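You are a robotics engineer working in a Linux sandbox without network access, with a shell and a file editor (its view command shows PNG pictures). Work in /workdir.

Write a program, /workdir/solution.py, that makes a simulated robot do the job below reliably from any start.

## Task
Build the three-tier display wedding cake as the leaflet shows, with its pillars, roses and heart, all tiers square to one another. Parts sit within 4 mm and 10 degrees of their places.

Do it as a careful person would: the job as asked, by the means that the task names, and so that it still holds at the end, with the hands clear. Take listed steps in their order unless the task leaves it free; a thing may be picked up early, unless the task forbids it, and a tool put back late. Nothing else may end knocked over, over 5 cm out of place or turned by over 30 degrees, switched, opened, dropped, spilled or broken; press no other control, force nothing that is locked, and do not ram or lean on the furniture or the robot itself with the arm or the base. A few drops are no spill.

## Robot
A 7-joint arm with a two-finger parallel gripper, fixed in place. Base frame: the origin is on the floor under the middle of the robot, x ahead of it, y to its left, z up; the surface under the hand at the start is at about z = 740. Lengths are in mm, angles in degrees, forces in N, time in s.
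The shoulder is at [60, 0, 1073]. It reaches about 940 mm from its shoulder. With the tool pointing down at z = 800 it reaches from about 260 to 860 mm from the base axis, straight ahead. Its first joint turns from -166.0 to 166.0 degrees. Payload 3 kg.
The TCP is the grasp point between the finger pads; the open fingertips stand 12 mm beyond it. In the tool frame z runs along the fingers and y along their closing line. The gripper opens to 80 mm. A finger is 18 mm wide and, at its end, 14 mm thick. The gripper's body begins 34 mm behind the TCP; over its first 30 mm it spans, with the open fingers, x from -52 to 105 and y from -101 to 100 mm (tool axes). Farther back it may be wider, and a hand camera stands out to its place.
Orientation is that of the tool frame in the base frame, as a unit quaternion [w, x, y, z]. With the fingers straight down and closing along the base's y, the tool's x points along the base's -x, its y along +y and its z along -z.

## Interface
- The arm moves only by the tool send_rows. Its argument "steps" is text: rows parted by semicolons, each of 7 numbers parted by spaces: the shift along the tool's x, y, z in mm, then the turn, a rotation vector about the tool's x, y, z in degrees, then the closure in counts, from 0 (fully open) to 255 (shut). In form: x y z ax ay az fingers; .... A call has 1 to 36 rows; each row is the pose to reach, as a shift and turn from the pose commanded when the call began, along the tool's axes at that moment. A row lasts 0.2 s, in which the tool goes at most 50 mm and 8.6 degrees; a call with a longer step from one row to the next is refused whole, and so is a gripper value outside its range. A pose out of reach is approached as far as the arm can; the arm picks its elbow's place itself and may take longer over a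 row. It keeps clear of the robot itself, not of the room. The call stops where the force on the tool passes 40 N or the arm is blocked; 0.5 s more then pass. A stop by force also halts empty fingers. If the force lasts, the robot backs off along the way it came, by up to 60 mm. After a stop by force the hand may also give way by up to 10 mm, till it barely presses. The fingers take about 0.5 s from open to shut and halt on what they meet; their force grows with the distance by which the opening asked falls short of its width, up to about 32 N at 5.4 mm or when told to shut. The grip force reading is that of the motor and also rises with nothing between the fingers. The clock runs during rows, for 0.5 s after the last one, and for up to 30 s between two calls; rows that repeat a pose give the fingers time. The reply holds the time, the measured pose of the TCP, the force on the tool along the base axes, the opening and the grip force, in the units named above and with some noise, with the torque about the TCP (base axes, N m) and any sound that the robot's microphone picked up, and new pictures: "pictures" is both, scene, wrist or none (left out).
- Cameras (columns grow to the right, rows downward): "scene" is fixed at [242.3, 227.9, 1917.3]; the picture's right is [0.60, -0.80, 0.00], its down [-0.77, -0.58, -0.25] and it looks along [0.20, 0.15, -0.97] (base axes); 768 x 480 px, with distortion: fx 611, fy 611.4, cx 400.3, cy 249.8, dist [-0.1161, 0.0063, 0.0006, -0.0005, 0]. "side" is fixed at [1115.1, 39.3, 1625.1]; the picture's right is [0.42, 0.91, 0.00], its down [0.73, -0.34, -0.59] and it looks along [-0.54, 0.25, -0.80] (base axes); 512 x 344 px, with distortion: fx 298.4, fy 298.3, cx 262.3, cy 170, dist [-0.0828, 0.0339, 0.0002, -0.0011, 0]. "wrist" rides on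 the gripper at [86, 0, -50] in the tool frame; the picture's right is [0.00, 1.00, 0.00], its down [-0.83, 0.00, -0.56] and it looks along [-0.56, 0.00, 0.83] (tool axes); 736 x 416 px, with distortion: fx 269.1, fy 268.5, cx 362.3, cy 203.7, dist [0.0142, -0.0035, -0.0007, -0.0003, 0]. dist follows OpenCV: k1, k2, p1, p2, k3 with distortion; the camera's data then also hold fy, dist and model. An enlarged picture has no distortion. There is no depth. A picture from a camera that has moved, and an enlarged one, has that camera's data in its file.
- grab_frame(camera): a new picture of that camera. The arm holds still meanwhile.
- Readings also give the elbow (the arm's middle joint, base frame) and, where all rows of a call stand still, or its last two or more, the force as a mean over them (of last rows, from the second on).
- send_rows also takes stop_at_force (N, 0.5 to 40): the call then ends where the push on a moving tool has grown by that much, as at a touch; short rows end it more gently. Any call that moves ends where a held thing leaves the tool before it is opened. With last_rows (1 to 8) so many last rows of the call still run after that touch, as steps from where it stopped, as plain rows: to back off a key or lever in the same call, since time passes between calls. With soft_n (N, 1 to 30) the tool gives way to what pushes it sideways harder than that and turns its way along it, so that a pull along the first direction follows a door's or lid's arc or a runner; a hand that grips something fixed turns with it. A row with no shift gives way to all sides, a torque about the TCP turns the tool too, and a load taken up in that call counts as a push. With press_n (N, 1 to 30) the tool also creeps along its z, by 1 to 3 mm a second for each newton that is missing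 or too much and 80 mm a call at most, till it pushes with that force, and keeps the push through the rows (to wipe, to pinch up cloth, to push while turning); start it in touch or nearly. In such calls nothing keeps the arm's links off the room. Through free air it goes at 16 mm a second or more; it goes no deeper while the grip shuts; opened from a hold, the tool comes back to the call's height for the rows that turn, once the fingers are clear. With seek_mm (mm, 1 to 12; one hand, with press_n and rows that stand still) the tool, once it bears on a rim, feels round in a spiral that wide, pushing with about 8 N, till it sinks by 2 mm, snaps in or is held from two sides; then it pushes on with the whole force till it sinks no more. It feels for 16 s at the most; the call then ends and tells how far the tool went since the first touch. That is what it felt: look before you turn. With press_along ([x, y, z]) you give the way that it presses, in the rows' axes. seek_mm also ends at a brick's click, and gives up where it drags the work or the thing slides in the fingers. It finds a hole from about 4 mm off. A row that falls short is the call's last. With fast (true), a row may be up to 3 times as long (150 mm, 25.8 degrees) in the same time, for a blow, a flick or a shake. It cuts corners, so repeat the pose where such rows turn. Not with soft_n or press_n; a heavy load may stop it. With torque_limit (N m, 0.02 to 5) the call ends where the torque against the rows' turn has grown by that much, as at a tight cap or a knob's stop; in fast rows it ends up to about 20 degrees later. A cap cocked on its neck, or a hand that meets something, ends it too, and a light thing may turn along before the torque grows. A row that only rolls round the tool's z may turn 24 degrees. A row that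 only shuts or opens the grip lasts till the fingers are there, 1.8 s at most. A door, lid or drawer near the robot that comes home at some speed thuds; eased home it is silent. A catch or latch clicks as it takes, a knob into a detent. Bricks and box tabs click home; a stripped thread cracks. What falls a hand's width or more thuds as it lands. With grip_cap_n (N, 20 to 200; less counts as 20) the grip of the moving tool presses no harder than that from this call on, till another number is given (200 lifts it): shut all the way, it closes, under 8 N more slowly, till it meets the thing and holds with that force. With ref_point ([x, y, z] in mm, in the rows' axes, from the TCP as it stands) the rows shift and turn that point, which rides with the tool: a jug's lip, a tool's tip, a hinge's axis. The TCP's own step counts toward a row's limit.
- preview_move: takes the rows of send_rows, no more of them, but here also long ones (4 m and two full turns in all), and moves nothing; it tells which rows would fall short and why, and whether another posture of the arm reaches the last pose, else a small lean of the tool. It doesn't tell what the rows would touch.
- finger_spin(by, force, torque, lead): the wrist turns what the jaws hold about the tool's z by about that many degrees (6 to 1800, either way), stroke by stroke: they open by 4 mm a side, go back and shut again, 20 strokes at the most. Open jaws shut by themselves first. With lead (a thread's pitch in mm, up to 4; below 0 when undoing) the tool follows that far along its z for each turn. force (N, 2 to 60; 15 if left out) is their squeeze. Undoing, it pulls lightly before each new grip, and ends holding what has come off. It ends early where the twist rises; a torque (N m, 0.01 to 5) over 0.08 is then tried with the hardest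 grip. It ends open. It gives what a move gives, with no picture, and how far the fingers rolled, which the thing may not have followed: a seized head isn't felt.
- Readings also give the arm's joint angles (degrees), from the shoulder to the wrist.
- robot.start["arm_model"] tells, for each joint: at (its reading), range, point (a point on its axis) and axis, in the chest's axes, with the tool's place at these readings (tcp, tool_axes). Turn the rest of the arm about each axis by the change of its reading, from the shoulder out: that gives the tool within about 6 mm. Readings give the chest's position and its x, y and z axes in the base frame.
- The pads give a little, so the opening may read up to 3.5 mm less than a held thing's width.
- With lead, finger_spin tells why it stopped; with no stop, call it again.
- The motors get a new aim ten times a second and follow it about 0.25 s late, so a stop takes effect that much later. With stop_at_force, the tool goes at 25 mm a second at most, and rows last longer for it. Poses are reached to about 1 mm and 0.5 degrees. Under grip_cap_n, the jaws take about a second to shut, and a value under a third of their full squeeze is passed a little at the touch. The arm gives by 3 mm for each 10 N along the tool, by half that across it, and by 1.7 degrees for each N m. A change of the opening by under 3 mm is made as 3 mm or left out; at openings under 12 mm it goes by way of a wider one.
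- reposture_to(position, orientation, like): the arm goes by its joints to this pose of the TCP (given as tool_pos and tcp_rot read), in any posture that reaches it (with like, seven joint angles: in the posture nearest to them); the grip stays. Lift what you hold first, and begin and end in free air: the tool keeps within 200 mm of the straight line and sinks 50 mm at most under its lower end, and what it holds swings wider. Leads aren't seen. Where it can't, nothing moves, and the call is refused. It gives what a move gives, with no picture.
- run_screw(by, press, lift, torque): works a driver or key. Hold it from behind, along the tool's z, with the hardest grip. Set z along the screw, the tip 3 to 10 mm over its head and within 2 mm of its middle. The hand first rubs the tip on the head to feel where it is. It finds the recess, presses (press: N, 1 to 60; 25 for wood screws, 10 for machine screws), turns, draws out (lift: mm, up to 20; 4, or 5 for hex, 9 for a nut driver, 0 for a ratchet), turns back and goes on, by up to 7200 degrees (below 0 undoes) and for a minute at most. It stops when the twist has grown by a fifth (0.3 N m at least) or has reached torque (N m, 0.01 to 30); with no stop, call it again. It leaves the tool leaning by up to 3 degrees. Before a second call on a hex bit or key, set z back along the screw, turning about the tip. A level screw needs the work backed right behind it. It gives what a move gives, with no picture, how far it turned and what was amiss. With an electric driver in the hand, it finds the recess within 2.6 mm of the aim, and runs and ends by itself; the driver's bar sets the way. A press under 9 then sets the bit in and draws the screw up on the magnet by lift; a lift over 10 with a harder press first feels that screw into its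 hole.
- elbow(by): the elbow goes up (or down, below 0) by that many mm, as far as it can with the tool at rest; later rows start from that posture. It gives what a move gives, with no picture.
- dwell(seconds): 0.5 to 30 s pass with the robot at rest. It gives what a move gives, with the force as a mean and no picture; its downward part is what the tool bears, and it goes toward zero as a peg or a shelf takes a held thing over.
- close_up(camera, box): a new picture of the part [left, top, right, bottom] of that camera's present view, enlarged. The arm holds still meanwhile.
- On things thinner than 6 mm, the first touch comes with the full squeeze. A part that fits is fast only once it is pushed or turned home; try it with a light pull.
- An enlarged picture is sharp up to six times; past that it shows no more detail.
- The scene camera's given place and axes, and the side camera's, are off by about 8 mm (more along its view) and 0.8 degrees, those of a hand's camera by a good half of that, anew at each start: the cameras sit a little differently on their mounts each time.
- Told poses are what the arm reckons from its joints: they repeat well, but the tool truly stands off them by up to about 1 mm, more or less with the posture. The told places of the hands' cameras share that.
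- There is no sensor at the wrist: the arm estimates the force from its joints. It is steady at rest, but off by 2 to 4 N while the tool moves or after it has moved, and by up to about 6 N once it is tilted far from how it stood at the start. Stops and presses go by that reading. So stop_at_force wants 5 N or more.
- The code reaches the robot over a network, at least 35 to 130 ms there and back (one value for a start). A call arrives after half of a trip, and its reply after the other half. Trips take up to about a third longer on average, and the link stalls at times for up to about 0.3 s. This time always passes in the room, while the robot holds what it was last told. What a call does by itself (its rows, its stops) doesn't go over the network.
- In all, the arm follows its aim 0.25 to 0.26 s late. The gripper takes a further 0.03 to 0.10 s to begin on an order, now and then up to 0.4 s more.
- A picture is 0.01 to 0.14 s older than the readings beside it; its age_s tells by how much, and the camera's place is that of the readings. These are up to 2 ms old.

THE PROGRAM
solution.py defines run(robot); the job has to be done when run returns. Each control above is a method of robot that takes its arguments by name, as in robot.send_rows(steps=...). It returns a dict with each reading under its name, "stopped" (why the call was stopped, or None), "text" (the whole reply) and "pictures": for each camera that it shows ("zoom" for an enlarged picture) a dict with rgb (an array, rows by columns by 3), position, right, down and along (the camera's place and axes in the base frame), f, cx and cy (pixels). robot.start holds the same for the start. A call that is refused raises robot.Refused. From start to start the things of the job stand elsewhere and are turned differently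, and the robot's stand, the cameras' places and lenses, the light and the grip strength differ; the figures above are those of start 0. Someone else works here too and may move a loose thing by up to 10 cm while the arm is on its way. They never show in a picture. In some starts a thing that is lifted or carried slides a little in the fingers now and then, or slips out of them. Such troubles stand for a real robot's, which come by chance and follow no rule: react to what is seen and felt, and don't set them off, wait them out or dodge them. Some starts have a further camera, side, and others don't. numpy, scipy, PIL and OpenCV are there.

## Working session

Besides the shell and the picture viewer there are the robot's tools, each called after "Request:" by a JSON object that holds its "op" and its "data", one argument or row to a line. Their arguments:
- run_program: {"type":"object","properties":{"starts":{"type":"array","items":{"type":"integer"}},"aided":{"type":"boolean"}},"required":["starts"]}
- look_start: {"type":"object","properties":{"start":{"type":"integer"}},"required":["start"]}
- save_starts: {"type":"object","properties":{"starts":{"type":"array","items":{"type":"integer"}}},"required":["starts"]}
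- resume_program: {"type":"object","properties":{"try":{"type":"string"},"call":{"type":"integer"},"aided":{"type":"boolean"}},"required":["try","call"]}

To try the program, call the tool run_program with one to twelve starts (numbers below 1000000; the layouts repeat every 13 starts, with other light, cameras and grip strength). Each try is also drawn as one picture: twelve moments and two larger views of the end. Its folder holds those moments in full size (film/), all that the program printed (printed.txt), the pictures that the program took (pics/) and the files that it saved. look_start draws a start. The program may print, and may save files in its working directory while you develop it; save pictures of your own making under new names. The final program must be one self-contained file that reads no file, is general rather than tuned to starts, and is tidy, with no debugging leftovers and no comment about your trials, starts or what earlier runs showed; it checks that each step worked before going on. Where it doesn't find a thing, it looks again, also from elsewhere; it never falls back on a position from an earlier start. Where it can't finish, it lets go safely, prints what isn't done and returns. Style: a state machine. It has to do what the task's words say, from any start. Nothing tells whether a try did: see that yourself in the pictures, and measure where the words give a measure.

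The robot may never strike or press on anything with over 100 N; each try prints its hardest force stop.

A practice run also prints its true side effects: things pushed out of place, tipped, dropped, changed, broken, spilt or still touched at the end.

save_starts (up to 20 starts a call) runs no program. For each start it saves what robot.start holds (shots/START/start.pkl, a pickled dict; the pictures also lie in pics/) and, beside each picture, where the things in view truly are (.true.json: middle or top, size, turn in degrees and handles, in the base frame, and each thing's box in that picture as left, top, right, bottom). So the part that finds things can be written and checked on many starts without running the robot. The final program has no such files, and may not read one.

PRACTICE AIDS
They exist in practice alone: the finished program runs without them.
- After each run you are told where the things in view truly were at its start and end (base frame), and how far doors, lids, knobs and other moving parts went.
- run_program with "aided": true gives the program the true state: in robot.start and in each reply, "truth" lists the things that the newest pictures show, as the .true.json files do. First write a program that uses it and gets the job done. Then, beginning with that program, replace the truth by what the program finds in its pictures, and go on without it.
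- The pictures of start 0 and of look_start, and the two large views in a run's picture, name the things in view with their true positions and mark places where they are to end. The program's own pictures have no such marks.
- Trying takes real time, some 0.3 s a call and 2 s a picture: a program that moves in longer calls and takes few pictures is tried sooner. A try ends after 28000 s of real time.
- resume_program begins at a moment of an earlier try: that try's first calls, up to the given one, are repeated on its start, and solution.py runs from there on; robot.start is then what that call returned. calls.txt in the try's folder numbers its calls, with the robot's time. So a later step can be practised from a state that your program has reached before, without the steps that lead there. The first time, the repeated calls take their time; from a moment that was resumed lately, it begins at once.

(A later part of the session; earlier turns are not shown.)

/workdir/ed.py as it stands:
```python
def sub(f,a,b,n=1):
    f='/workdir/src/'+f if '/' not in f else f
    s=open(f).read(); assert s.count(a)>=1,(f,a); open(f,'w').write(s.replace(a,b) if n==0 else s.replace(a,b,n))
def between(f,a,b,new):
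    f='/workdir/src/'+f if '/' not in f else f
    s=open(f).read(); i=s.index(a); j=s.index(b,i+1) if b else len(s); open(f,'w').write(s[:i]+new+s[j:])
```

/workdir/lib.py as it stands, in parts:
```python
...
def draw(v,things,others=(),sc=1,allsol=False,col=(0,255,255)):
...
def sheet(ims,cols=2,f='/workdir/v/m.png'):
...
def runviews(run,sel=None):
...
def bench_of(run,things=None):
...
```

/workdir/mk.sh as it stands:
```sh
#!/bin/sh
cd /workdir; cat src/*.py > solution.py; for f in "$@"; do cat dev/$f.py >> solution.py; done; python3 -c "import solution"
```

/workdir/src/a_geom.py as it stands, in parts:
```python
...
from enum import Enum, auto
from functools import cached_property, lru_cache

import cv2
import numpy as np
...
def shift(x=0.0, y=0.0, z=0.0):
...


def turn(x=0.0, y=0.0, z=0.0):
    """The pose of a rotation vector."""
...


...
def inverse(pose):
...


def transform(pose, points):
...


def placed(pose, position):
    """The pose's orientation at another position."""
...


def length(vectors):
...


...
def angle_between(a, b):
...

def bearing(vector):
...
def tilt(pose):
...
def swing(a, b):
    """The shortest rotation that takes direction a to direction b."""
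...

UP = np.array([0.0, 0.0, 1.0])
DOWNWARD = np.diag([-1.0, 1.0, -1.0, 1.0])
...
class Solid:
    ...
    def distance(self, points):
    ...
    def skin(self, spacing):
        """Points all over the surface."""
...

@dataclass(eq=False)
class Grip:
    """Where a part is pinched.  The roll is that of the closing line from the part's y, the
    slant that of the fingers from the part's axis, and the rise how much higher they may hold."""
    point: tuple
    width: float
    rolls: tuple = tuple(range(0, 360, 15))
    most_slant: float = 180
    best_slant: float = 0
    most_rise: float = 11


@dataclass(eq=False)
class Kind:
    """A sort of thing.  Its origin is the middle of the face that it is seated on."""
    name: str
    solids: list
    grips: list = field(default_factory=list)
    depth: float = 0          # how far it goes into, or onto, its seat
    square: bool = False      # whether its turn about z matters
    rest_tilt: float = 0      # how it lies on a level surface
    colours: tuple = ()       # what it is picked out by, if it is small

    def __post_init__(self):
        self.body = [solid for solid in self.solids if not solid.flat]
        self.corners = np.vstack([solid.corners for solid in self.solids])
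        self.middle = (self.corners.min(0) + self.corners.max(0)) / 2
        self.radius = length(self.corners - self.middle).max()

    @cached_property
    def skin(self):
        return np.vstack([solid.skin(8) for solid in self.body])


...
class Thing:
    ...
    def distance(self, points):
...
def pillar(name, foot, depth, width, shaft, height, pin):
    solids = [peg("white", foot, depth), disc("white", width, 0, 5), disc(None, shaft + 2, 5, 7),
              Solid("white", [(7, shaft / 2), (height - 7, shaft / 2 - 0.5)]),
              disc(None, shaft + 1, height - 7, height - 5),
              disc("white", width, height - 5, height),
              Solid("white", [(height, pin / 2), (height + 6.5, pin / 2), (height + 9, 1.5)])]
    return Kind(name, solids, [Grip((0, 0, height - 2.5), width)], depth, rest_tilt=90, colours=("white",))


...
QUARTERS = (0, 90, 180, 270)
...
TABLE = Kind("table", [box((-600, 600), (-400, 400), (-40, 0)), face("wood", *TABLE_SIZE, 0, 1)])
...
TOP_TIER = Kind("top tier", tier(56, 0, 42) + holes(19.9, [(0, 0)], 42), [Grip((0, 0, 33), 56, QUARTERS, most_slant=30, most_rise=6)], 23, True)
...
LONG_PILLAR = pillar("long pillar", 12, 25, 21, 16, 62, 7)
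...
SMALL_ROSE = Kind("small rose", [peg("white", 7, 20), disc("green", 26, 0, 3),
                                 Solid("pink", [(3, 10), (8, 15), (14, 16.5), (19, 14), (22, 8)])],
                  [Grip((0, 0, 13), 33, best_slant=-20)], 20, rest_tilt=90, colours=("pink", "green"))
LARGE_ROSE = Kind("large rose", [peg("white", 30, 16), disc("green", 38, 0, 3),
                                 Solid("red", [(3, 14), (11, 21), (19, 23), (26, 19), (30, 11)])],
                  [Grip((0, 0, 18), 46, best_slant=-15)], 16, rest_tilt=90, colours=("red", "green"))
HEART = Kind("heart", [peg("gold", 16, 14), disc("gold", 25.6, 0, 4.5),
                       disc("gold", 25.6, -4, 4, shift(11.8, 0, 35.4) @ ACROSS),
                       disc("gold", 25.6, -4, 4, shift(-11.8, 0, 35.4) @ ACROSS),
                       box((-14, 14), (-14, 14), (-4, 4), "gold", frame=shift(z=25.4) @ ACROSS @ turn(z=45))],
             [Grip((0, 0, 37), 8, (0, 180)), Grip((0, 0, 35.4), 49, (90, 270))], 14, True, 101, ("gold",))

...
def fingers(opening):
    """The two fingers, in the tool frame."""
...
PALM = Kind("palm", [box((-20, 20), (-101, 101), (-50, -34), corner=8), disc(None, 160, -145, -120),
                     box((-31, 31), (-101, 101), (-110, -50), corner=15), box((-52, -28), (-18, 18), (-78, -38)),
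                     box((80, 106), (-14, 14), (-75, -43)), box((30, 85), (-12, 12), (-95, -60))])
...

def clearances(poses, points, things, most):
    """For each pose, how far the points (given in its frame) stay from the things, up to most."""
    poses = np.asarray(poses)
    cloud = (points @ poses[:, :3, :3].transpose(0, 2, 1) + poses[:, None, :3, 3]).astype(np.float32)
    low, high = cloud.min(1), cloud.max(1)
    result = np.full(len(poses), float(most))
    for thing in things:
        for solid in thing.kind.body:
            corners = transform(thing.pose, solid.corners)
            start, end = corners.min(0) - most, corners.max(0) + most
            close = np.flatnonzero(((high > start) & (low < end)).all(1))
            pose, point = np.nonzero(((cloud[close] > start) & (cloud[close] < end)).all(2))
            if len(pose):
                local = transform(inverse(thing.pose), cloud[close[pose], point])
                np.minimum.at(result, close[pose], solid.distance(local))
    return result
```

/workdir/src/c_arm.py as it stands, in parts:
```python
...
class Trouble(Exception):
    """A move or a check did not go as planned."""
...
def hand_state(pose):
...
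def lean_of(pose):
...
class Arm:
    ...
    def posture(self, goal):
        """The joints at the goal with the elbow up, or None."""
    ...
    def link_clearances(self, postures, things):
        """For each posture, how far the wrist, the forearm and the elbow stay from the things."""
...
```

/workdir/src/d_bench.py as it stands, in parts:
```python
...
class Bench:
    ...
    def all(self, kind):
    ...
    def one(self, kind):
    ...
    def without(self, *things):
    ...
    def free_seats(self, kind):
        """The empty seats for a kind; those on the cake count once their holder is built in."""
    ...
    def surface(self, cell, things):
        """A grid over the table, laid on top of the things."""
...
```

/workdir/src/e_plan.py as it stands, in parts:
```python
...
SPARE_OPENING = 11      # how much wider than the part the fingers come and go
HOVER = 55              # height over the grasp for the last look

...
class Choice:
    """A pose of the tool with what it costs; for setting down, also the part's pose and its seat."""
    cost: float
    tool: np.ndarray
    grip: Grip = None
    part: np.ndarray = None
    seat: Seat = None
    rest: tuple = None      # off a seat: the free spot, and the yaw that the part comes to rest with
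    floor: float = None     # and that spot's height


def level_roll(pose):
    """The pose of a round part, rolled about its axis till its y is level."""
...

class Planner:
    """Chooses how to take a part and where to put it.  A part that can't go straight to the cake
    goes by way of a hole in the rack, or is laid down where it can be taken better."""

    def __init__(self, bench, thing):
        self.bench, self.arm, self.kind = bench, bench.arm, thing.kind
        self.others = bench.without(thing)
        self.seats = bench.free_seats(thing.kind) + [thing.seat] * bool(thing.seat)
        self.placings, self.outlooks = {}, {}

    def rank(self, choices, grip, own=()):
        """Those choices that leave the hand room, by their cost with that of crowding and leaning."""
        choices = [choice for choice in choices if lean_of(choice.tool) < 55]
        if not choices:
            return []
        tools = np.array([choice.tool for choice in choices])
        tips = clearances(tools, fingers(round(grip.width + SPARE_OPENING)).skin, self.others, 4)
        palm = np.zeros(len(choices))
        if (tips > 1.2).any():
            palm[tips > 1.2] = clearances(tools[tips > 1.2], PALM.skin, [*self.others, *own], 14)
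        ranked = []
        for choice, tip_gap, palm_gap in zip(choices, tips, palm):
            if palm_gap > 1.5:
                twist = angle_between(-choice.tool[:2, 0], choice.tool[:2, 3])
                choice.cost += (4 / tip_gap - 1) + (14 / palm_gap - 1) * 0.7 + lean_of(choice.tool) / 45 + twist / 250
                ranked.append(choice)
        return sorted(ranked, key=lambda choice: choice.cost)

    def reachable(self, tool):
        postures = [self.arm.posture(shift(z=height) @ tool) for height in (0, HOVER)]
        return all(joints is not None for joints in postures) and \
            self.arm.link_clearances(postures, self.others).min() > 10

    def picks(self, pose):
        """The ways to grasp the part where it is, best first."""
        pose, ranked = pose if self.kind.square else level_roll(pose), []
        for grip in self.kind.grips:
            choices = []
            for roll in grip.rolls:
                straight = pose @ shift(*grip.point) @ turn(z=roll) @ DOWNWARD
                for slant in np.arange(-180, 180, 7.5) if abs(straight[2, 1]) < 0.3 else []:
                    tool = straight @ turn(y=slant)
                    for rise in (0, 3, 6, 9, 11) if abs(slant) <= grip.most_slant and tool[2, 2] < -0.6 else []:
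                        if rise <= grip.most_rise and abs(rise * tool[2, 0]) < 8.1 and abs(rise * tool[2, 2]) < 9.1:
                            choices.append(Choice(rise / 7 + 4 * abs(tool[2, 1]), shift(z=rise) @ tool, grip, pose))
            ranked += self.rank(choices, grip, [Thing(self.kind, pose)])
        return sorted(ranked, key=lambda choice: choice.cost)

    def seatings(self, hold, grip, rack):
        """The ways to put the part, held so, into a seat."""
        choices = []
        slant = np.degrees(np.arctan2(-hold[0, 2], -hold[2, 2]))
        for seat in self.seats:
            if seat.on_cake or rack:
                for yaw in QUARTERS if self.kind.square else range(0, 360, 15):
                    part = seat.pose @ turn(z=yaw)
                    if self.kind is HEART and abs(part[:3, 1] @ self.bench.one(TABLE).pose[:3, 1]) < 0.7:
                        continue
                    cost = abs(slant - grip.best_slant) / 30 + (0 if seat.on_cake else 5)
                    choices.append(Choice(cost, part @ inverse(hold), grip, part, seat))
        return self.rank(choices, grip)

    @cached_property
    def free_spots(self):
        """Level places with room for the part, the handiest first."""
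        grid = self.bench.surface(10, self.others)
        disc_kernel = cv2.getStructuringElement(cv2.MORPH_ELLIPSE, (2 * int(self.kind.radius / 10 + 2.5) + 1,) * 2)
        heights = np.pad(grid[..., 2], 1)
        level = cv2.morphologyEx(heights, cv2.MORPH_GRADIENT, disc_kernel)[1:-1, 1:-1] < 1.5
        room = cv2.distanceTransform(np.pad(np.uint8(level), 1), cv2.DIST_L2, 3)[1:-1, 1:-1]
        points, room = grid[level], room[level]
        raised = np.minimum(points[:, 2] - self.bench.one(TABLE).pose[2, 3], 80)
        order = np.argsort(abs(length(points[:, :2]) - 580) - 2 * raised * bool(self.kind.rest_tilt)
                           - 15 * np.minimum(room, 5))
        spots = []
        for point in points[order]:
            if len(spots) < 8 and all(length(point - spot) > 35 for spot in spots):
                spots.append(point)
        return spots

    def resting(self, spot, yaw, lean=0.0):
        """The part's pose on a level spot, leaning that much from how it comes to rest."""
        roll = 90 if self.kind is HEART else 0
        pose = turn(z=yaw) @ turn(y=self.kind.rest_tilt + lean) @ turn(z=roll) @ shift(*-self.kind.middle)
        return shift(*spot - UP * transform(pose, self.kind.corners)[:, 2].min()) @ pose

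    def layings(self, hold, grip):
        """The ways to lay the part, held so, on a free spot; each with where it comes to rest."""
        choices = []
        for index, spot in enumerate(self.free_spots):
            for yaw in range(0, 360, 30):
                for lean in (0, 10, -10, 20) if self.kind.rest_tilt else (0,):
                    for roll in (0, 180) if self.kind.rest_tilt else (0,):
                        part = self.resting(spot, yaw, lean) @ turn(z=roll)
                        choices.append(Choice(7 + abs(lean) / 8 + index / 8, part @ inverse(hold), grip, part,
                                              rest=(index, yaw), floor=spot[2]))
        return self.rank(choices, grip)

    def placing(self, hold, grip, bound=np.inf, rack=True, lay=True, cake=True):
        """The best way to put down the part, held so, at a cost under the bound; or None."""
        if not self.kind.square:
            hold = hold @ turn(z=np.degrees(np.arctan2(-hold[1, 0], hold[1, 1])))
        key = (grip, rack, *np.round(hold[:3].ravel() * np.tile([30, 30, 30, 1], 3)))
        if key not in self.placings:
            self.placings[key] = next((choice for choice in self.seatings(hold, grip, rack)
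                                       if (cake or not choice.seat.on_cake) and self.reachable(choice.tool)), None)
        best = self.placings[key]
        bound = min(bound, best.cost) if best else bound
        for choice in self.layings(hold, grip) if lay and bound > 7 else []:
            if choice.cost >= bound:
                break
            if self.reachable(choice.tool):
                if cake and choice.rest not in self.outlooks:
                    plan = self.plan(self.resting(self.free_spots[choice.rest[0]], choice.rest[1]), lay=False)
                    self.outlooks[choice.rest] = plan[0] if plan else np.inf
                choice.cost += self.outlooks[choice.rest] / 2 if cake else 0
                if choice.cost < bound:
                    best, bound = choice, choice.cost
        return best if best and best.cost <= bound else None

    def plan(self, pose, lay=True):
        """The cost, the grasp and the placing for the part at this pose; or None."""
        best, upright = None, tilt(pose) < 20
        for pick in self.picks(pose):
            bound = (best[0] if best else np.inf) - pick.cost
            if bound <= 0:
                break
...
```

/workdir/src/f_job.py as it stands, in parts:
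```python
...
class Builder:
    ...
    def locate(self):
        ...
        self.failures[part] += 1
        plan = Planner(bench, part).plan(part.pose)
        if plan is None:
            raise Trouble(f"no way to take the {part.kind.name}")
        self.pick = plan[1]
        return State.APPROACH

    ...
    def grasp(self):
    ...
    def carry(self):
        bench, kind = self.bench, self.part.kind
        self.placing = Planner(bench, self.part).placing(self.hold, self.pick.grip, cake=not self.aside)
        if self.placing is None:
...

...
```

```bash
cd /workdir && python3 - <<'EOF'
from ed import *
between('a_geom.py','def clearances(',None,'''def clearances(poses, skin, things, most):
    """For each pose, how far a skin (given in its frame) stays from the things, up to most."""
    poses = np.asarray(poses)
    rotations, places = poses[:, :3, :3].transpose(0, 2, 1), poses[:, None, :3, 3]
    middles = skin.mean(1)
    radii, cloud = length(skin - middles[:, None]).max(1), middles @ rotations + places
    low, high = cloud.min(1) - radii.max(), cloud.max(1) + radii.max()
    result = np.full(len(poses), float(most))
    for thing in things:
        for solid in thing.kind.body:
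            corners = transform(thing.pose, solid.corners)
            close = np.flatnonzero(((high > corners.min(0) - most) & (low < corners.max(0) + most)).all(1) & (result > -5))
            if len(close):
                back = inverse(thing.pose)
                gaps = solid.distance(transform(back, cloud[close].reshape(-1, 3))).reshape(len(close), -1)
                pose, bunch = np.nonzero(gaps - radii < result[close, None])
                points = transform(back, skin[bunch] @ rotations[close[pose]] + places[close[pose]])
                np.minimum.at(result, close[pose], solid.distance(points.reshape(-1, 3)).reshape(-1, BUNCH).min(1))
    return result
''')
sub('a_geom.py','''        return np.vstack([solid.skin(8) for solid in self.body])''','''        return bunches(np.vstack([solid.skin(8) for solid in self.body]))''')
sub('a_geom.py','''UP = np.array([0.0, 0.0, 1.0])''','''def bunches(points):
    """The points in bunches of near neighbours, all of one size."""
    if len(points) <= BUNCH:
        return np.resize(points, (1, BUNCH, 3))
    order = points[:, np.ptp(points, axis=0).argmax()].argsort()
    return np.vstack([bunches(points[half]) for half in np.array_split(order, 2)])


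BUNCH = 26
UP = np.array([0.0, 0.0, 1.0])''')
between('a_geom.py','    """Where a part is pinched.','@dataclass(eq=False)\nclass Kind','''    """Where a part is pinched.  The roll is that of the closing line from the part's y, the
    slant that of the fingers from the part's axis (above 0 the camera's side is up), and the rise
    how much higher they may hold.  A grip by the ends closes along the axis, and only shifts a part."""
    point: tuple
    width: float
    rolls: tuple = tuple(range(0, 360, 15))
    most_slant: float = 180
    best_slant: float = 0
    most_rise: float = 11
    by_ends: bool = False


''')
sub('a_geom.py','''    rest_tilt: float = 0      # how it lies on a level surface''','''    rests: tuple = (0,)       # the tilts at which it lies on a level surface''')
sub('a_geom.py','''return Kind(name, solids, [Grip((0, 0, height - 2.5), width)], depth, rest_tilt=90, colours=("white",))''',
 '''return Kind(name, solids, [Grip((0, 0, height - 2.5), width)], depth, rests=(90,), colours=("white",))''')
sub('a_geom.py','''[Grip((0, 0, 13), 33, best_slant=-20)], 20, rest_tilt=90, colours=("pink", "green"))''',
 '''[Grip((0, 0, 15), 33, best_slant=-20), Grip((0, 0, 18.5), 33, most_slant=65, best_slant=-20),
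                   Grip((0, 0, 1), 42, (0, 180), by_ends=True)], 20, rests=(90, 180), colours=("pink", "green"))''')
sub('a_geom.py','''[Grip((0, 0, 18), 46, best_slant=-15)], 16, rest_tilt=90, colours=("red", "green"))''',
 '''[Grip((0, 0, 19), 46, best_slant=-15), Grip((0, 0, 7), 46, (0, 180), by_ends=True)],
                  16, rests=(90, 180), colours=("red", "green"))''')
sub('a_geom.py','14, True, 101, ("gold",))','14, True, (101,), ("gold",))')
between('e_plan.py','class Planner:',None,'''class Planner:
    """Chooses how to take a part and where to put it.  A part that can't go straight to the cake
    goes by way of a hole in the rack, or is laid down where it can be taken better."""

    def __init__(self, bench, thing, margin=1.3):
        self.bench, self.arm, self.kind, self.margin = bench, bench.arm, thing.kind, margin
        self.others = bench.without(thing)
        self.seats = bench.free_seats(thing.kind) + [thing.seat] * bool(thing.seat)
        self.placings, self.outlooks = {}, {}

    def rank(self, choices, grip, own=()):
        """Those choices that leave the hand room, by their cost with that of crowding and leaning."""
        choices = [choice for choice in choices if lean_of(choice.tool) < MOST_LEAN]
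        if not choices:
            return []
        tools = np.array([choice.tool for choice in choices])
        tips = clearances(tools, fingers(round(grip.width + SPARE_OPENING)).skin, self.others, 4)
        palm, free = np.zeros(len(choices)), tips > self.margin
        if free.any():
            palm[free] = clearances(tools[free], PALM.skin, [*self.others, *own], 14)
        ranked = []
        for choice, tip_gap, palm_gap in zip(choices, tips, palm):
            if palm_gap > self.margin:
                twist = angle_between(-choice.tool[:2, 0], choice.tool[:2, 3])
                choice.cost += 4 / tip_gap - 1 + 0.7 * (14 / palm_gap - 1) + lean_of(choice.tool) / 45 + twist / 250
                ranked.append(choice)
        return sorted(ranked, key=lambda choice: choice.cost)

    def reachable(self, tool):
        """Whether the arm gets there, straight down from the hover."""
        postures = [self.arm.posture(shift(z=height) @ tool) for height in (0, HOVER)]
        return (all(joints is not None for joints in postures)
                and self.arm.link_clearances(postures, self.others).min() > 10
                and clearances([shift(z=height) @ tool for height in (15, 30, HOVER)], PALM.skin, self.others, 2).min() > 1)

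    def picks(self, pose):
        """The ways to grasp the part where it is, best first."""
        pose, ranked = pose if self.kind.square else level_roll(pose), []
        for grip in self.kind.grips:
            choices = []
            for roll in grip.rolls:
                straight = pose @ shift(*grip.point) @ turn(x=90 * grip.by_ends) @ turn(z=roll) @ DOWNWARD
                for slant in np.arange(-180, 180, 5) if abs(straight[2, 1]) < 0.36 else []:
                    tool = straight @ turn(y=slant)
                    for rise in (0, 3, 6, 9, 11) if abs(slant) <= grip.most_slant and tool[2, 2] < -0.5 else []:
                        if rise <= grip.most_rise and abs(rise * tool[2, 0]) < 8.1 and abs(rise * tool[2, 2]) < 9.1:
                            cost = rise / 7 + 4 * abs(tool[2, 1]) + 3 * grip.by_ends
                            choices.append(Choice(cost, shift(z=rise) @ tool, grip, pose))
            ranked += self.rank(choices, grip, [Thing(self.kind, pose)])
        return sorted(ranked, key=lambda choice: choice.cost)

    def seatings(self, hold, grip, rack):
        """The ways to put the part, held so, into a seat."""
        choices = []
        slant = np.degrees(np.arctan2(hold[0, 2], -hold[2, 2]))
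        for seat in self.seats if angle_between(hold[:3, 2], -UP) < MOST_LEAN else []:
            if seat.on_cake or rack:
                for yaw in QUARTERS if self.kind.square else range(0, 360, 15):
                    part = seat.pose @ turn(z=yaw)
                    if self.kind is HEART and abs(part[:3, 1] @ self.bench.one(TABLE).pose[:3, 1]) < 0.7:
                        continue
                    cost = abs(slant - grip.best_slant) / 30 + (0 if seat.on_cake else 5)
                    choices.append(Choice(cost, part @ inverse(hold), grip, part, seat))
        return self.rank(choices, grip)

    @cached_property
    def free_spots(self):
        """Level places off the cake with room for the part, the handiest first."""
        grid = self.bench.surface(10, self.others)
        kernel = cv2.getStructuringElement(cv2.MORPH_ELLIPSE, (2 * int(self.kind.radius / 10 + 1.5) + 1,) * 2)
        level = cv2.morphologyEx(np.pad(grid[..., 2], 1), cv2.MORPH_GRADIENT, kernel)[1:-1, 1:-1] < 1.5
        level &= grid[..., 2] < self.bench.one(TABLE).pose[2, 3] + 9
        room = cv2.distanceTransform(np.pad(np.uint8(level), 1), cv2.DIST_L2, 3)[1:-1, 1:-1]
        points, room = grid[level], room[level]
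        spots = []
        for point in points[np.argsort(abs(length(points[:, :2]) - 560) - 40 * np.minimum(room, 5))]:
            if len(spots) < 8 and all(length(point - spot) > 70 for spot in spots):
                spots.append(point)
        return spots

    def resting(self, index, yaw, rest, lean=0.0):
        """The part's pose on a free spot, leaning that much from how it comes to rest."""
        roll = 90 if self.kind is HEART else 0
        pose = turn(z=yaw) @ turn(y=rest + lean) @ turn(z=roll) @ shift(*-self.kind.middle)
        return shift(*self.free_spots[index] - UP * transform(pose, self.kind.corners)[:, 2].min()) @ pose

    def layings(self, hold, grip, rests):
        """The ways to lay the part, held so, on a free spot; each with how it comes to rest."""
        choices = []
        for index, rest, yaw in product(range(len(self.free_spots)), rests, range(0, 360, 30)):
            for lean in (0, 8, -8, 16) if 0 < rest < 180 else (0,):
                part = self.resting(index, yaw, rest, lean)
                if self.kind.square:
                    parts = [part, part @ turn(z=180)]
                else:
                    down = transform(inverse(placed(part, 0)), -UP)
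                    parts = [part @ turn(z=bearing(down) - bearing(hold[2, :3])) if rest < 180 else part]
                choices += [Choice(abs(lean) / 6 + index / 8, part @ inverse(hold), grip, part, None,
                                   (index, yaw * (rest < 180), rest), self.free_spots[index][2]) for part in parts]
        return self.rank(choices, grip)

    def placing(self, hold, grip, layings, rack=True):
        """The best way to put down the part, held so, that gets it into a seat after so many
        layings; or None."""
        if not self.kind.square:
            hold = hold @ turn(z=bearing(hold[2, :3] if grip.by_ends else hold[1, :3]))
        key = (grip, layings, rack, *np.round(hold[:3].ravel() * np.tile([25, 25, 25, 0.7], 3)))
        if key not in self.placings:
            found = []
            for choice in self.layings(hold, grip, self.kind.rests[:layings]) if layings else self.seatings(hold, grip, rack):
                if len(found) > 3 * layings or found and choice.cost > found[0].cost:
                    break
                if self.outlook(choice, layings) < np.inf and self.reachable(choice.tool):
                    choice.cost += self.outlook(choice, layings) / 2
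                    found.append(choice)
            self.placings[key] = min(found, key=lambda choice: choice.cost, default=None)
        return self.placings[key]

    def outlook(self, choice, layings):
        """What it costs to go on from where the choice leaves the part."""
        if layings and (choice.rest, layings) not in self.outlooks:
            self.outlooks[choice.rest, layings] = self.search(self.resting(*choice.rest), layings - 1)[0]
        return self.outlooks[choice.rest, layings] if layings else 0

    def search(self, pose, layings, rack=True):
        """The cost of the best grasp of the part at this pose, and that grasp."""
        best, holds = (np.inf, None), set()
        for pick in self.picks(pose):
            if pick.cost >= best[0]:
                break
            hold = inverse(pick.tool) @ pick.part
            key = (pick.grip, *np.round(hold[:3, 2] * 25), *np.round(hold[:3, 3] * 0.7))
            if key in holds or not (layings or angle_between(hold[:3, 2], -UP) < MOST_LEAN):
                continue
            if self.reachable(pick.tool):
                holds.add(key)
                placing = self.placing(hold, pick.grip, layings, rack)
                if placing and pick.cost + placing.cost < best[0]:
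                    best = pick.cost + placing.cost, pick
        return best

    def best_pick(self, thing):
        """The grasp that gets the part to the cake with the fewest layings; or None."""
        for layings in range(len(self.kind.rests) + 1):
            pick = self.search(thing.pose, layings, thing.seat is None and tilt(thing.pose) > 20)[1]
            if pick:
                return pick
        return None

    def best_placing(self, hold, grip, aside):
        """Where to put the held part; if it is to go aside, then anywhere off the cake.  Or None."""
        self.seats, seats = [seat for seat in self.seats if not (aside and seat.on_cake)], self.seats
        placing, self.seats = self.placing(hold, grip, 0), seats
        for layings in range(1, len(self.kind.rests) + 1):
            placing = placing or self.placing(hold, grip, layings)
        return placing or next((choice for choice in self.layings(hold, grip, self.kind.rests)
                                if self.reachable(choice.tool)), None)
''')
sub('e_plan.py','HOVER = 55 ','MOST_LEAN = 60\nHOVER = 55 ')
sub('e_plan.py','the free spot, and the yaw that the part comes to rest with','the free spot, and the yaw and tilt that the part comes to rest with')
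sub('a_geom.py','from functools import cached_property, lru_cache\n','from functools import cached_property, lru_cache\nfrom itertools import product\n')
sub('f_job.py','''        plan = Planner(bench, part).plan(part.pose)
        if plan is None:
            raise Trouble(f"no way to take the {part.kind.name}")
        self.pick = plan[1]
''','''        self.pick = Planner(bench, part).best_pick(part)
        if self.pick is None:
            raise Trouble(f"no way to take the {part.kind.name}")
''')
sub('f_job.py','Planner(bench, self.part).placing(self.hold, self.pick.grip, cake=not self.aside)','Planner(bench, self.part, 0.2).best_placing(self.hold, self.pick.grip, self.aside)')
EOF
cat > t.py <<'EOF'
from lib import *
for s in map(int,sys.argv[1:]):
    b=bench_of(f'011_start{s}')
    for t in b.things:
        if t.kind in (SMALL_ROSE,) and not t.seat:
            t0=time.time(); P=Planner(b,t); p=P.best_pick(t); t1=time.time()
            if p: h=inverse(p.tool)@p.part; q=Planner(b,t,.2).best_placing(h,p.grip,False)
            print(s,t.pose[:3,3].round(),round(tilt(t.pose)),'%.0fs %.0fs'%(t1-t0,time.time()-t1),p and ('%.1f %.1f'%(p.cost,q.cost),p.grip.point[2],hand_state(p.tool)[2:].round(),hand_state(q.tool).round(),q.seat.holder.kind.name if q.seat else q.rest),flush=True)
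EOF
(timeout 500 python3 t.py 0 2 4 5 > v/o1 2>&1 &  timeout 500 python3 t.py 6 7 9 12 > v/o2 2>&1; wait); cat v/o1 v/o2 | sed 's/array//g'
```

```text
0 [345. 457. 756.] 88 10s 9s ('2.2 2.4', 15, ([765.,  -8.,  -8., 137.]), ([ 22., 560., 766.,  -9.,   5.,  60.]), (1, 240, 90))
0 [349. 346. 754.] 76 0s 0s None
0 [ 52. 636. 762.] 178 8s 7s ('4.9 7.7', 15, ([ 758.,   25.,  -38., -144.]), ([  42.,  556.,  759.,  -25.,   15., -120.]), (3, 240, 90))
2 [100. 663. 758.] 89 2s 0s ('2.0 3.1', 18.5, ([761.,  20.,  22., -42.]), ([618., 367., 833.,  47.,  37., 128.]), 'bottom tier')
4 [143. 589. 763.] 179 12s 2s ('5.1 7.3', 15, ([ 757.,   43.,  -40., -134.]), ([435., 339., 758.,  11., -19.,  30.]), (1, 30, 90))
4 [382. 436. 762.] 179 5s 5s ('5.9 12.4', 15, ([758.,  -7., -34., 166.]), ([481., 290., 757.,  48., -28.,  60.]), (0, 60, 90))
5 [ 40. 622. 762.] 179 14s 14s ('2.4 7.0', 15, ([756.,   0.,   1., 118.]), ([-55., 560., 756.,   0.,   0.,  90.]), (0, 0, 180))
6 [204. 523. 756.] 90 13s 9s ('1.9 2.4', 15, ([765., -11., -10., 132.]), ([-38., 547., 766., -13.,   8.,  60.]), (0, 240, 90))
6 [269. 593. 754.] 76 9s 9s ('3.0 2.1', 15, ([763., -11.,  -8., 125.]), ([-38., 546., 763.,   0.,   0.,  60.]), (0, 240, 90))
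7 [148. 588. 774.] 9 4s 0s ('0.3 0.6', 18.5, ([792.,   0.,  -1.,  14.]), ([507., 486., 833.,   7.,  -7.,  45.]), 'bottom tier')
7 [103. 634. 773.] 9 5s 0s ('0.3 0.6', 18.5, ([792.,   0.,  -1.,   2.]), ([507., 486., 833.,   7.,  -7.,  45.]), 'bottom tier')
7 [273. 457. 756.] 90 16s 9s ('1.9 2.5', 15, ([765., -10., -10., 135.]), ([ 37., 546., 766., -13.,   7.,  60.]), (1, 240, 90))
7 [ 80. 786. 757.] 88 2s 0s ('2.3 2.8', 18.5, ([761.,  17.,  22., -38.]), ([405., 381., 833.,  58., -15.,  75.]), 'bottom tier')
9 [250. 434. 756.] 90 8s 8s ('2.7 2.7', 15, ([765.,  -7.,  -7., 135.]), ([-88., 556., 766.,  -9.,   5.,  60.]), (2, 240, 90))
9 [-27. 635. 763.] 179 12s 6s ('3.7 5.7', 15, ([ 757.,    8.,  -23., -163.]), ([ 603., -149.,  758.,   28.,  -49.,   30.]), (7, 30, 90))
12 [263. 410. 773.] 7 2s 0s ('0.3 0.6', 18.5, ([791.,   2.,   2., 129.]), ([470., 460., 834.,   7.,  -7.,  44.]), 'bottom tier')
12 [ 53. 690. 759.] 88 2s 0s ('2.2 2.5', 18.5, ([763.,  24.,  23., -46.]), ([467., 355., 834.,  47., -28.,  59.]), 'bottom tier')
12 [359. 449. 764.] 119 6s 5s ('2.6 4.4', 15, ([766.,  -9.,  -7., 130.]), ([ 27., 596., 766., -20.,  35.,  30.]), (1, 210, 90))
```

```bash
cd /workdir && python3 - <<'EOF'
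from ed import *
sub('e_plan.py','''                for slant in np.arange(-180, 180, 5) if abs(straight[2, 1]) < 0.36 else []:
''','''                if grip.by_ends and abs(straight[2, 1]) < 0.45:
                    straight = placed(swing(straight[:3, 1], straight[:3, 1] * (1, 1, 0)) @ straight, straight[:3, 3])
                for slant in np.arange(-180, 180, 5) if abs(straight[2, 1]) < 0.36 else []:
''')
EOF
python3 t.py 0 | sed 's/array//g'; ./mk.sh log tr; rm -f debug.txt
```

```text
0 [345. 457. 756.] 88 10s 9s ('2.2 2.4', 15, ([765.,  -8.,  -8., 137.]), ([ 22., 560., 766.,  -9.,   5.,  60.]), (1, 240, 90))
0 [349. 346. 754.] 76 14s 14s ('5.4 2.6', 1, ([ 763.,    8.,  -12., -146.]), ([565.,  19., 765.,  14.,  -0.,   4.]), (3, 270, 90))
0 [ 52. 636. 762.] 178 6s 6s ('4.9 7.7', 15, ([ 758.,   25.,  -38., -144.]), ([  42.,  556.,  759.,  -25.,   15., -120.]), (3, 240, 90))
```

Request:
{"op": "run_program", "data": {
  "starts": [3]
}}

```text
start 3: the program ran to its end; ended at 1209 s after 766 calls; force stops 0; side effects: none; picture: runs/012_start3/film.png
truly, at the start (base frame, mm): bottom tier middle [355.0, 475.0, 777.0], turned -49.0 degrees; small sugar rose middle [-21.0, 626.0, 773.0], turned -40.0 degrees; long pillar middle [103.0, 773.0, 795.0], turned -40.0 degrees; short pillar middle [62.0, 724.0, 790.0], turned -40.0 degrees; small sugar rose middle [28.0, 585.0, 773.0], turned -40.0 degrees; long pillar middle [152.0, 732.0, 795.0], turned -40.0 degrees; short pillar middle [111.0, 683.0, 790.0], turned -40.0 degrees; small sugar rose middle [77.0, 544.0, 773.0], turned -40.0 degrees; long pillar middle [201.0, 690.0, 795.0], turned -40.0 degrees; short pillar middle [160.0, 642.0, 790.0], turned -40.0 degrees; small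 sugar rose middle [126.0, 502.0, 773.0], turned -40.0 degrees; long pillar middle [250.0, 649.0, 795.0], turned -40.0 degrees; short pillar middle [209.0, 600.0, 790.0], turned -40.0 degrees; large separator plate middle [676.0, 250.0, 763.0], turned 47.0 degrees; middle tier middle [424.0, 208.0, 773.0], turned 48.0 degrees; large sugar rose middle [60.0, 642.0, 779.0], turned -40.0 degrees
truly, at the end (base frame, mm): bottom tier middle [355.0, 475.0, 777.0], turned -49.0 degrees; small sugar rose middle [300.0, 428.0, 815.0], turned -80.0 degrees; long pillar middle [362.0, 572.0, 837.0], turned -69.0 degrees; short pillar middle [359.0, 530.0, 950.0], turned -77.0 degrees; small sugar rose middle [409.0, 523.0, 815.0], turned -50.0 degrees; long pillar middle [452.0, 468.0, 837.0], turned -75.0 degrees; short pillar middle [298.0, 478.0, 950.0], turned -63.0 degrees; small sugar rose middle [308.0, 530.0, 815.0], turned -78.0 degrees; long pillar middle [257.0, 482.0, 837.0], turned -54.0 degrees; short pillar middle [351.0, 418.0, 950.0], turned -63.0 degrees; small sugar rose middle [402.0, 420.0, 815.0], turned -61.0 degrees; long pillar middle [348.0, 377.0, 837.0], turned -75.0 degrees; short pillar middle [411.0, 470.0, 950.0], turned -73.0 degrees; large separator plate middle [355.0, 475.0, 891.0], turned 41.0 degrees; middle tier middle [355.0, 474.0, 907.0], turned 41.0 degrees; large sugar rose middle [355.0, 473.0, 939.0], turned -17.0 degrees
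set_down: nothing bore the large rose
set_down: nothing bore the large rose
set_down: nothing bore the large rose
set_down: nothing bore the large rose
The cake is built.
```

View /workdir/runs/012_start3/film.png

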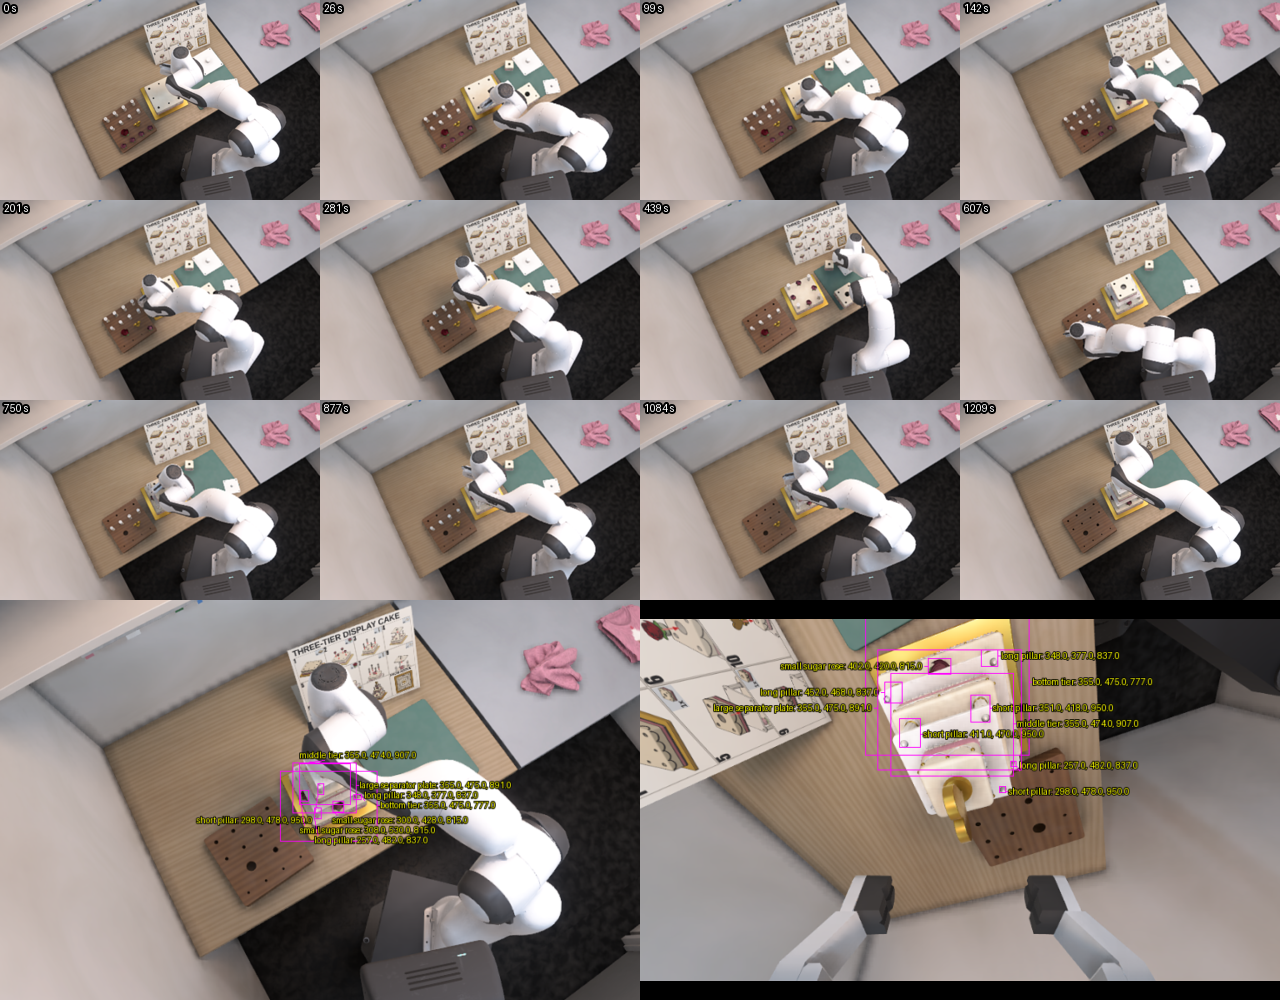

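```bash
cd /workdir && sed -n '/== choose/,$p' runs/012_start3/debug.txt | grep -v 'confirm ,' | sed 's/cpu[0-9]*//' | cut -c1-170 | awk 'NR<=34'; echo ...; grep -E 'left|seated|TROUBLE' runs/012_start3/debug.txt | sed 's/cpu[0-9]*//' | cut -c1-120
```

```text
[38 v14 ] == choose 
[38 v14 ] == locate <small rose [-20.82 627.48 771.77] yaw -38.5 tilt 1.1>
[38 v14 ]    pick [-21.18 627.54 790.27  -0.19  -1.11  95.29] cost 0.1 grip (0, 0, 18.5)
[38 v14 ] == approach 
[42 v15 ]    fit small rose [v14]  share 0.97 d [0.36 0.08 0.08] [-0.01  0.12  0.04]
[42 v15 ] == grasp 
[45 v15 ]    opening 31.5 hold [-0.62  0.08 18.65] [ 0. -0. -1.]
[45 v15 ] == lift 
[47 v16 ]    fit small rose [v15] hand share 0.99 d [-1.48 -0.06  1.43] [-0.79  0.12  0.04]
[47 v16 ] == carry 
[48 v16 ]    placing [298.83 426.49 834.3   -0.47  -0.91  55.94] cost 0.7 seat(bottom tier,(0, -72, 74))
[48 v16 ] == set_down 
[50 v18 ]    fit small rose [v16] hand share 0.99 d [-1.12  0.04  1.04] [-0.7   0.55 -0.04]
[50 v18 ]    fit bottom tier [v16, v17]  share 0.95 d [-0.11  0.17  0.08] [-0.    0.03  0.01]
[56 v18 ] STOP send_rows stopped in row 8: the force on the tool changed by as much as was asked; the commanded pose now lies on the row's line, as far along as the tool 
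[57 v18 ]    left -1.0 [-0.66 -0.79 -0.97] [ 1.  -0.5  9.4] 31.5
[57 v18 ] == release 
[59 v18 ] == verify 
[60 v19 ]    fit small rose [v18]  share 0.95 d [ 0.71 -0.42 -0.2 ] [-0.01  0.17  0.27]
[60 v19 ]    seated [ 0.78  0.26 -0.2 ] 0.17032183840718
[60 v19 ] == choose 
[60 v19 ] == locate <small rose [ 28.01 586.23 772.06] yaw -40.4 tilt 0.5>
[60 v19 ]    pick [ 27.84 586.16 790.55   0.19  -0.5   66.12] cost 0.1 grip (0, 0, 18.5)
[60 v19 ] == approach 
[63 v20 ]    fit small rose [v19]  share 1.00 d [ 0.82  0.06 -0.08] [-0.06  0.17 -0.01]
[63 v20 ] == grasp 
[66 v20 ]    opening 31.3 hold [-0.26  0.04 18.63] [ 0. -0. -1.]
[66 v20 ] == lift 
[68 v21 ]    fit small rose [v20] hand share 0.98 d [-0.38 -0.25  0.23] [-0.41  1.03 -0.03]
[68 v21 ] == carry 
[69 v21 ]    placing [408.21 522.35 833.14   0.48  -0.94  55.95] cost 0.7 seat(bottom tier,(0, 72, 74))
[69 v21 ] == set_down 
[71 v23 ]    fit small rose [v21] hand share 0.96 d [-1.61  0.1   2.1 ] [ 0.15 -0.02 -0.02]
[71 v23 ]    fit bottom tier [v21, v22]  share 0.98 d [ 0.28 -0.4  -0.13] [0.   0.04 0.03]
...
[57 v18 ]    left -1.0 [-0.66 -0.79 -0.97] [ 1.  -0.5  9.4] 31.5
[60 v19 ]    seated [ 0.78  0.26 -0.2 ] 0.17032183840718
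[87 v25 ]    left -2.9 [-0.7  -0.99 -2.91] [ 0.1 -0.6 10.3] 31.3
[90 v26 ]    seated [-0.46  1.05 -0.11] 0.1929249775128701
[121 v32 ]    left -2.6 [-0.48 -1.59 -2.56] [ 1.9 -1.  10.2] 31.5
[124 v33 ]    seated [-0.26  0.46 -0.15] 0.1848480397795532
[144 v37 ]    left -2.0 [-0.89 -0.81 -2.03] [ 0.1 -2.8  9.4] 31.5
[147 v38 ]    seated [ 0.47  0.73 -0.19] 0.2120752629394158
[173 v45 ]    left 0.3 [-0.71 -0.99  0.31] [ 0.8 -0.9  2. ] 19.9
[176 v46 ]    seated [ 0.19 -0.53 -0.48] 0.6436903649493223
[197 v50 ]    left 0.6 [-0.94 -0.19  0.62] [-0.1 -1.5  0.6] 19.8
[200 v51 ]    seated [-0.36 -0.39 -0.5 ] 0.6675105407785326
[217 v55 ]    left 1.0 [ 0.08 -0.57  0.99] [ 1.3 -1.5  1.2] 19.8
[220 v56 ]    seated [-0.09  0.06 -0.89] 0.2732822619860147
[241 v60 ]    left 1.2 [-0.46 -0.46  1.21] [-0.1 -1.1  0.9] 19.9
[244 v61 ]    seated [-0.09  0.14 -1.05] 0.3460589283814694
[277 v71 ]    left 0.2 [-0.48  0.21  0.21] [ 0.5 -1.9  0.1] 29.6
[280 v72 ]    seated [ 0.6   0.12 -0.07] 0.11035844723205122
[317 v82 ]    left -0.4 [-0.5  -0.22 -0.36] [-0.3 -1.1 -2. ] 44.1
[320 v83 ]    seated [-0.06  0.37  0.05] 0.06575911950496346
[352 v90 ]    TROUBLE Trouble('nothing bore the large rose')
[359 v92 ]    left 0.9 [-1.98  0.11  0.91] [ 1.2 -0.2  1.4] 44.6
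[362 v93 ]    seated [-0.16 -0.25 -0.34] 0.3232123503437031
[388 v100 ]    TROUBLE Trouble('nothing bore the large rose')
[399 v102 ]    left 0.3 [-0.88 -0.47  0.31] [ 0.7 -2.3  0.9] 43.9
[402 v103 ]    seated [ 0.38  0.94 -0.24] 0.2679000325928816
[427 v110 ]    TROUBLE Trouble('nothing bore the large rose')
[438 v112 ]    left 1.1 [-1.81 -0.74  1.07] [ 1.4 -3.2  0.2] 44.7
[441 v113 ]    seated [ 0.26  0.71 -0.31] 0.2981421900231738
[487 v124 ]    TROUBLE Trouble('nothing bore the large rose')
[515 v130 ]    left 1.0 [-1.81 -1.84  1.03] [ 1.1 -2.5 -0.5] 45.2
[518 v131 ]    seated [-0.4   0.62 -0.42] 0.3181370587221709
[548 v138 ]    left 1.8 [-0.6   0.03  1.84] [0.8 0.2 3.6] 44.1
[551 v139 ]    seated [-0.05  0.49 -0.18] 0.3074566669824088
[579 v146 ]    left 0.3 [-0.4  -0.45  0.31] [ 0.4 -1.3 -0.3] 17.9
[582 v147 ]    seated [ 0.59  0.21 -0.42] 0.7598675978829894
[604 v151 ]    left 0.4 [-0.2  -0.77  0.43] [ 0.9 -1.   1.2] 18.1
[607 v152 ]    seated [-0.   -0.15 -0.26] 0.41137453134272783
[624 v156 ]    left 0.5 [-0.33 -0.22  0.55] [ 1.3 -1.6 -0.1] 18.1
[627 v157 ]    seated [ 0.07 -0.39 -0.42] 0.26082384588747404
[649 v161 ]    left 0.5 [-0.55  0.04  0.49] [-0.1 -2.   0.7] 17.9
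[652 v162 ]    seated [ 0.07 -0.   -0.69] 0.580213920995286
[691 v172 ]    left -0.1 [ 0.22 -0.71 -0.1 ] [ 0.2 -2.   0.5] 15.9
[694 v173 ]    seated [-0.63 -0.   -0.04] 0.2216040170741945
[730 v183 ]    left 0.2 [-0.24  0.36  0.25] [ 0.7 -2.9  0. ] 56.0
[733 v184 ]    seated [ 0.3  -0.58  0.01] 0.4749800710259623
[757 v191 ]    left -0.1 [-0.05 -0.24 -0.13] [ 1.4 -1.7  0.6] 48.1
[760 v192 ]    seated [-0.08  0.19 -0.49] 0.27626492072419406
```

```bash
cd /workdir && grep -E 'hand share|opening' runs/012_start3/debug.txt | sed 's/cpu[0-9]*//; s/ *fit//' | cut -c1-120 | awk 'NR>12' | grep -vE 'short|long' | head -40; cat > t.py <<'EOF'
from lib import *
V,L=runviews('012_start3',lambda e:e['tag']=='lift')
ims=[]
for v,k,z in ((V[0],SMALL_ROSE,18.6),(V[1],SMALL_ROSE,18.6),(V[4],LONG_PILLAR,59.5),(V[10],LARGE_ROSE,19),(V[-1],HEART,35.4),(V[-2],TOP_TIER,33)):
    t=Thing(k,v.e['tool']@shift(z=z)@DOWNWARD@turn(z=90*(k is HEART)))
    ims.append(draw(v,[t]))
sheet(ims,2)
EOF
python3 t.py
```

```text
[134 v35 ] small rose [v34] hand share 0.99 d [-1.64  0.1   1.82] [0.08 0.3  0.  ]
[137 v37 ] small rose [v35] hand share 0.98 d [-0.95  0.02  0.83] [0.2  0.75 0.03]
[163 v42 ]    opening 19.9 hold [-0.93  0.18 59.56] [ 0. -0. -1.]
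[186 v47 ]    opening 19.9 hold [ 0.55 -0.19 58.79] [-0.01  0.   -1.  ]
[210 v52 ]    opening 20.0 hold [-0.23  0.45 59.63] [-0.01 -0.01 -1.  ]
[230 v57 ]    opening 19.9 hold [ 0.34  0.16 59.86] [-0.01 -0.   -1.  ]
[266 v68 ]    opening 29.6 hold [ 0.03 -0.03 21.06] [ 0.  0. -1.]
[268 v69 ] large plate [v68] hand share 0.94 d [ 0.21 -0.2   0.07] [-0.04 -0.03 -0.02]
[271 v71 ] large plate [v69] hand share 0.92 d [-0.29  0.07 -0.15] [-0.04  0.02  0.05]
[305 v79 ]    opening 44.1 hold [  0.15 -35.96  44.17] [-0. -0. -1.]
[307 v80 ] middle tier [v79] hand share 0.96 d [-0.27 -2.06  0.27] [ 0.25 -0.14 -0.11]
[311 v82 ] middle tier [v80] hand share 0.88 d [ 0.19  0.02 -0.15] [-0.15  0.14 -0.15]
[340 v87 ]    opening 44.7 hold [ 4.82  0.01 18.65] [-0.27 -0.   -0.96]
[342 v88 ] large rose [v87] hand share 0.87 d [-1.19  0.14  0.45] [ 0.42  0.13 -0.12]
[345 v90 ] large rose [v88] hand share 0.95 d [-1.51  0.03  0.99] [ 0.12 -1.85 -0.01]
[357 v92 ] large rose [v90] hand share 0.92 d [-0.22 -0.   -0.45] [ 0.26  2.18 -0.04]
[380 v97 ]    opening 44.5 hold [ 3.58  0.03 19.35] [-0.17 -0.   -0.99]
[382 v98 ] large rose [v97] hand share 0.96 d [-1.65 -0.34  3.98] [ 1.47  0.38 -0.23]
[385 v100 ] large rose [v98] hand share 0.89 d [-1.02  0.04  1.22] [ 0.43  1.01 -0.1 ]
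[393 v102 ] large rose [v100] hand share 0.94 d [-0.5   0.03 -0.12] [-0.42  1.1   0.08]
[419 v107 ]    opening 44.9 hold [ 4.69  0.04 18.19] [-0.26 -0.   -0.97]
[421 v108 ] large rose [v107] hand share 0.94 d [-1.54 -0.14  3.16] [ 0.62 -0.4  -0.02]
[424 v110 ] large rose [v108] hand share 0.91 d [-1.08 -0.2   0.79] [ 0.62  0.72 -0.06]
[432 v112 ] large rose [v110] hand share 0.92 d [-0.09  0.01  0.16] [-0.15  1.46  0.04]
[458 v117 ]    opening 45.4 hold [ 4.92  0.05 18.63] [-0.26 -0.   -0.97]
[460 v118 ] large rose [v117] hand share 0.92 d [-1.54 -0.43  2.63] [ 1.31  0.4  -0.47]
[463 v120 ] large rose [v118] hand share 0.91 d [-1.1   0.1   0.84] [-0.32  1.17 -0.  ]
[472 v122 ] large rose [v120] hand share 0.90 d [-0.62  0.03  0.42] [ 0.18  0.37 -0.07]
[480 v124 ] large rose [v122] hand share 0.90 d [-0.19 -0.13  0.65] [ 0.44 -0.21 -0.1 ]
[491 v126 ] large rose [v124] hand share 0.95 d [ 0.53  0.09 -0.27] [-1.1  -0.21  0.13]
[500 v128 ] large rose [v126] hand share 0.95 d [ 0.06 -0.04 -0.53] [-0.17  2.38 -0.01]
[509 v130 ] large rose [v128] hand share 0.96 d [-0.27 -0.12 -0.26] [ 0.11  1.55 -0.  ]
[536 v135 ]    opening 44.3 hold [ 3.27  0.   18.6 ] [-0.17 -0.   -0.98]
[538 v136 ] large rose [v135] hand share 0.97 d [-1.65 -0.32  3.38] [ 1.34  0.04 -0.27]
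[541 v138 ] large rose [v136] hand share 0.91 d [-1.21  0.05  0.87] [-0.05  1.43 -0.03]
[568 v143 ]    opening 17.9 hold [ 0.3  0.2 45.2] [-0. -0. -1.]
[593 v148 ]    opening 18.1 hold [-0.36  0.31 45.61] [ 0.01 -0.01 -1.  ]
[615 v153 ]    opening 18.1 hold [ 0.47  0.19 45.7 ] [-0. -0. -1.]
[638 v158 ]    opening 17.9 hold [ 0.49  0.   45.95] [-0. -0. -1.]
[679 v169 ]    opening 15.9 hold [ 0.08  0.04 19.83] [-0. -0. -1.]
```

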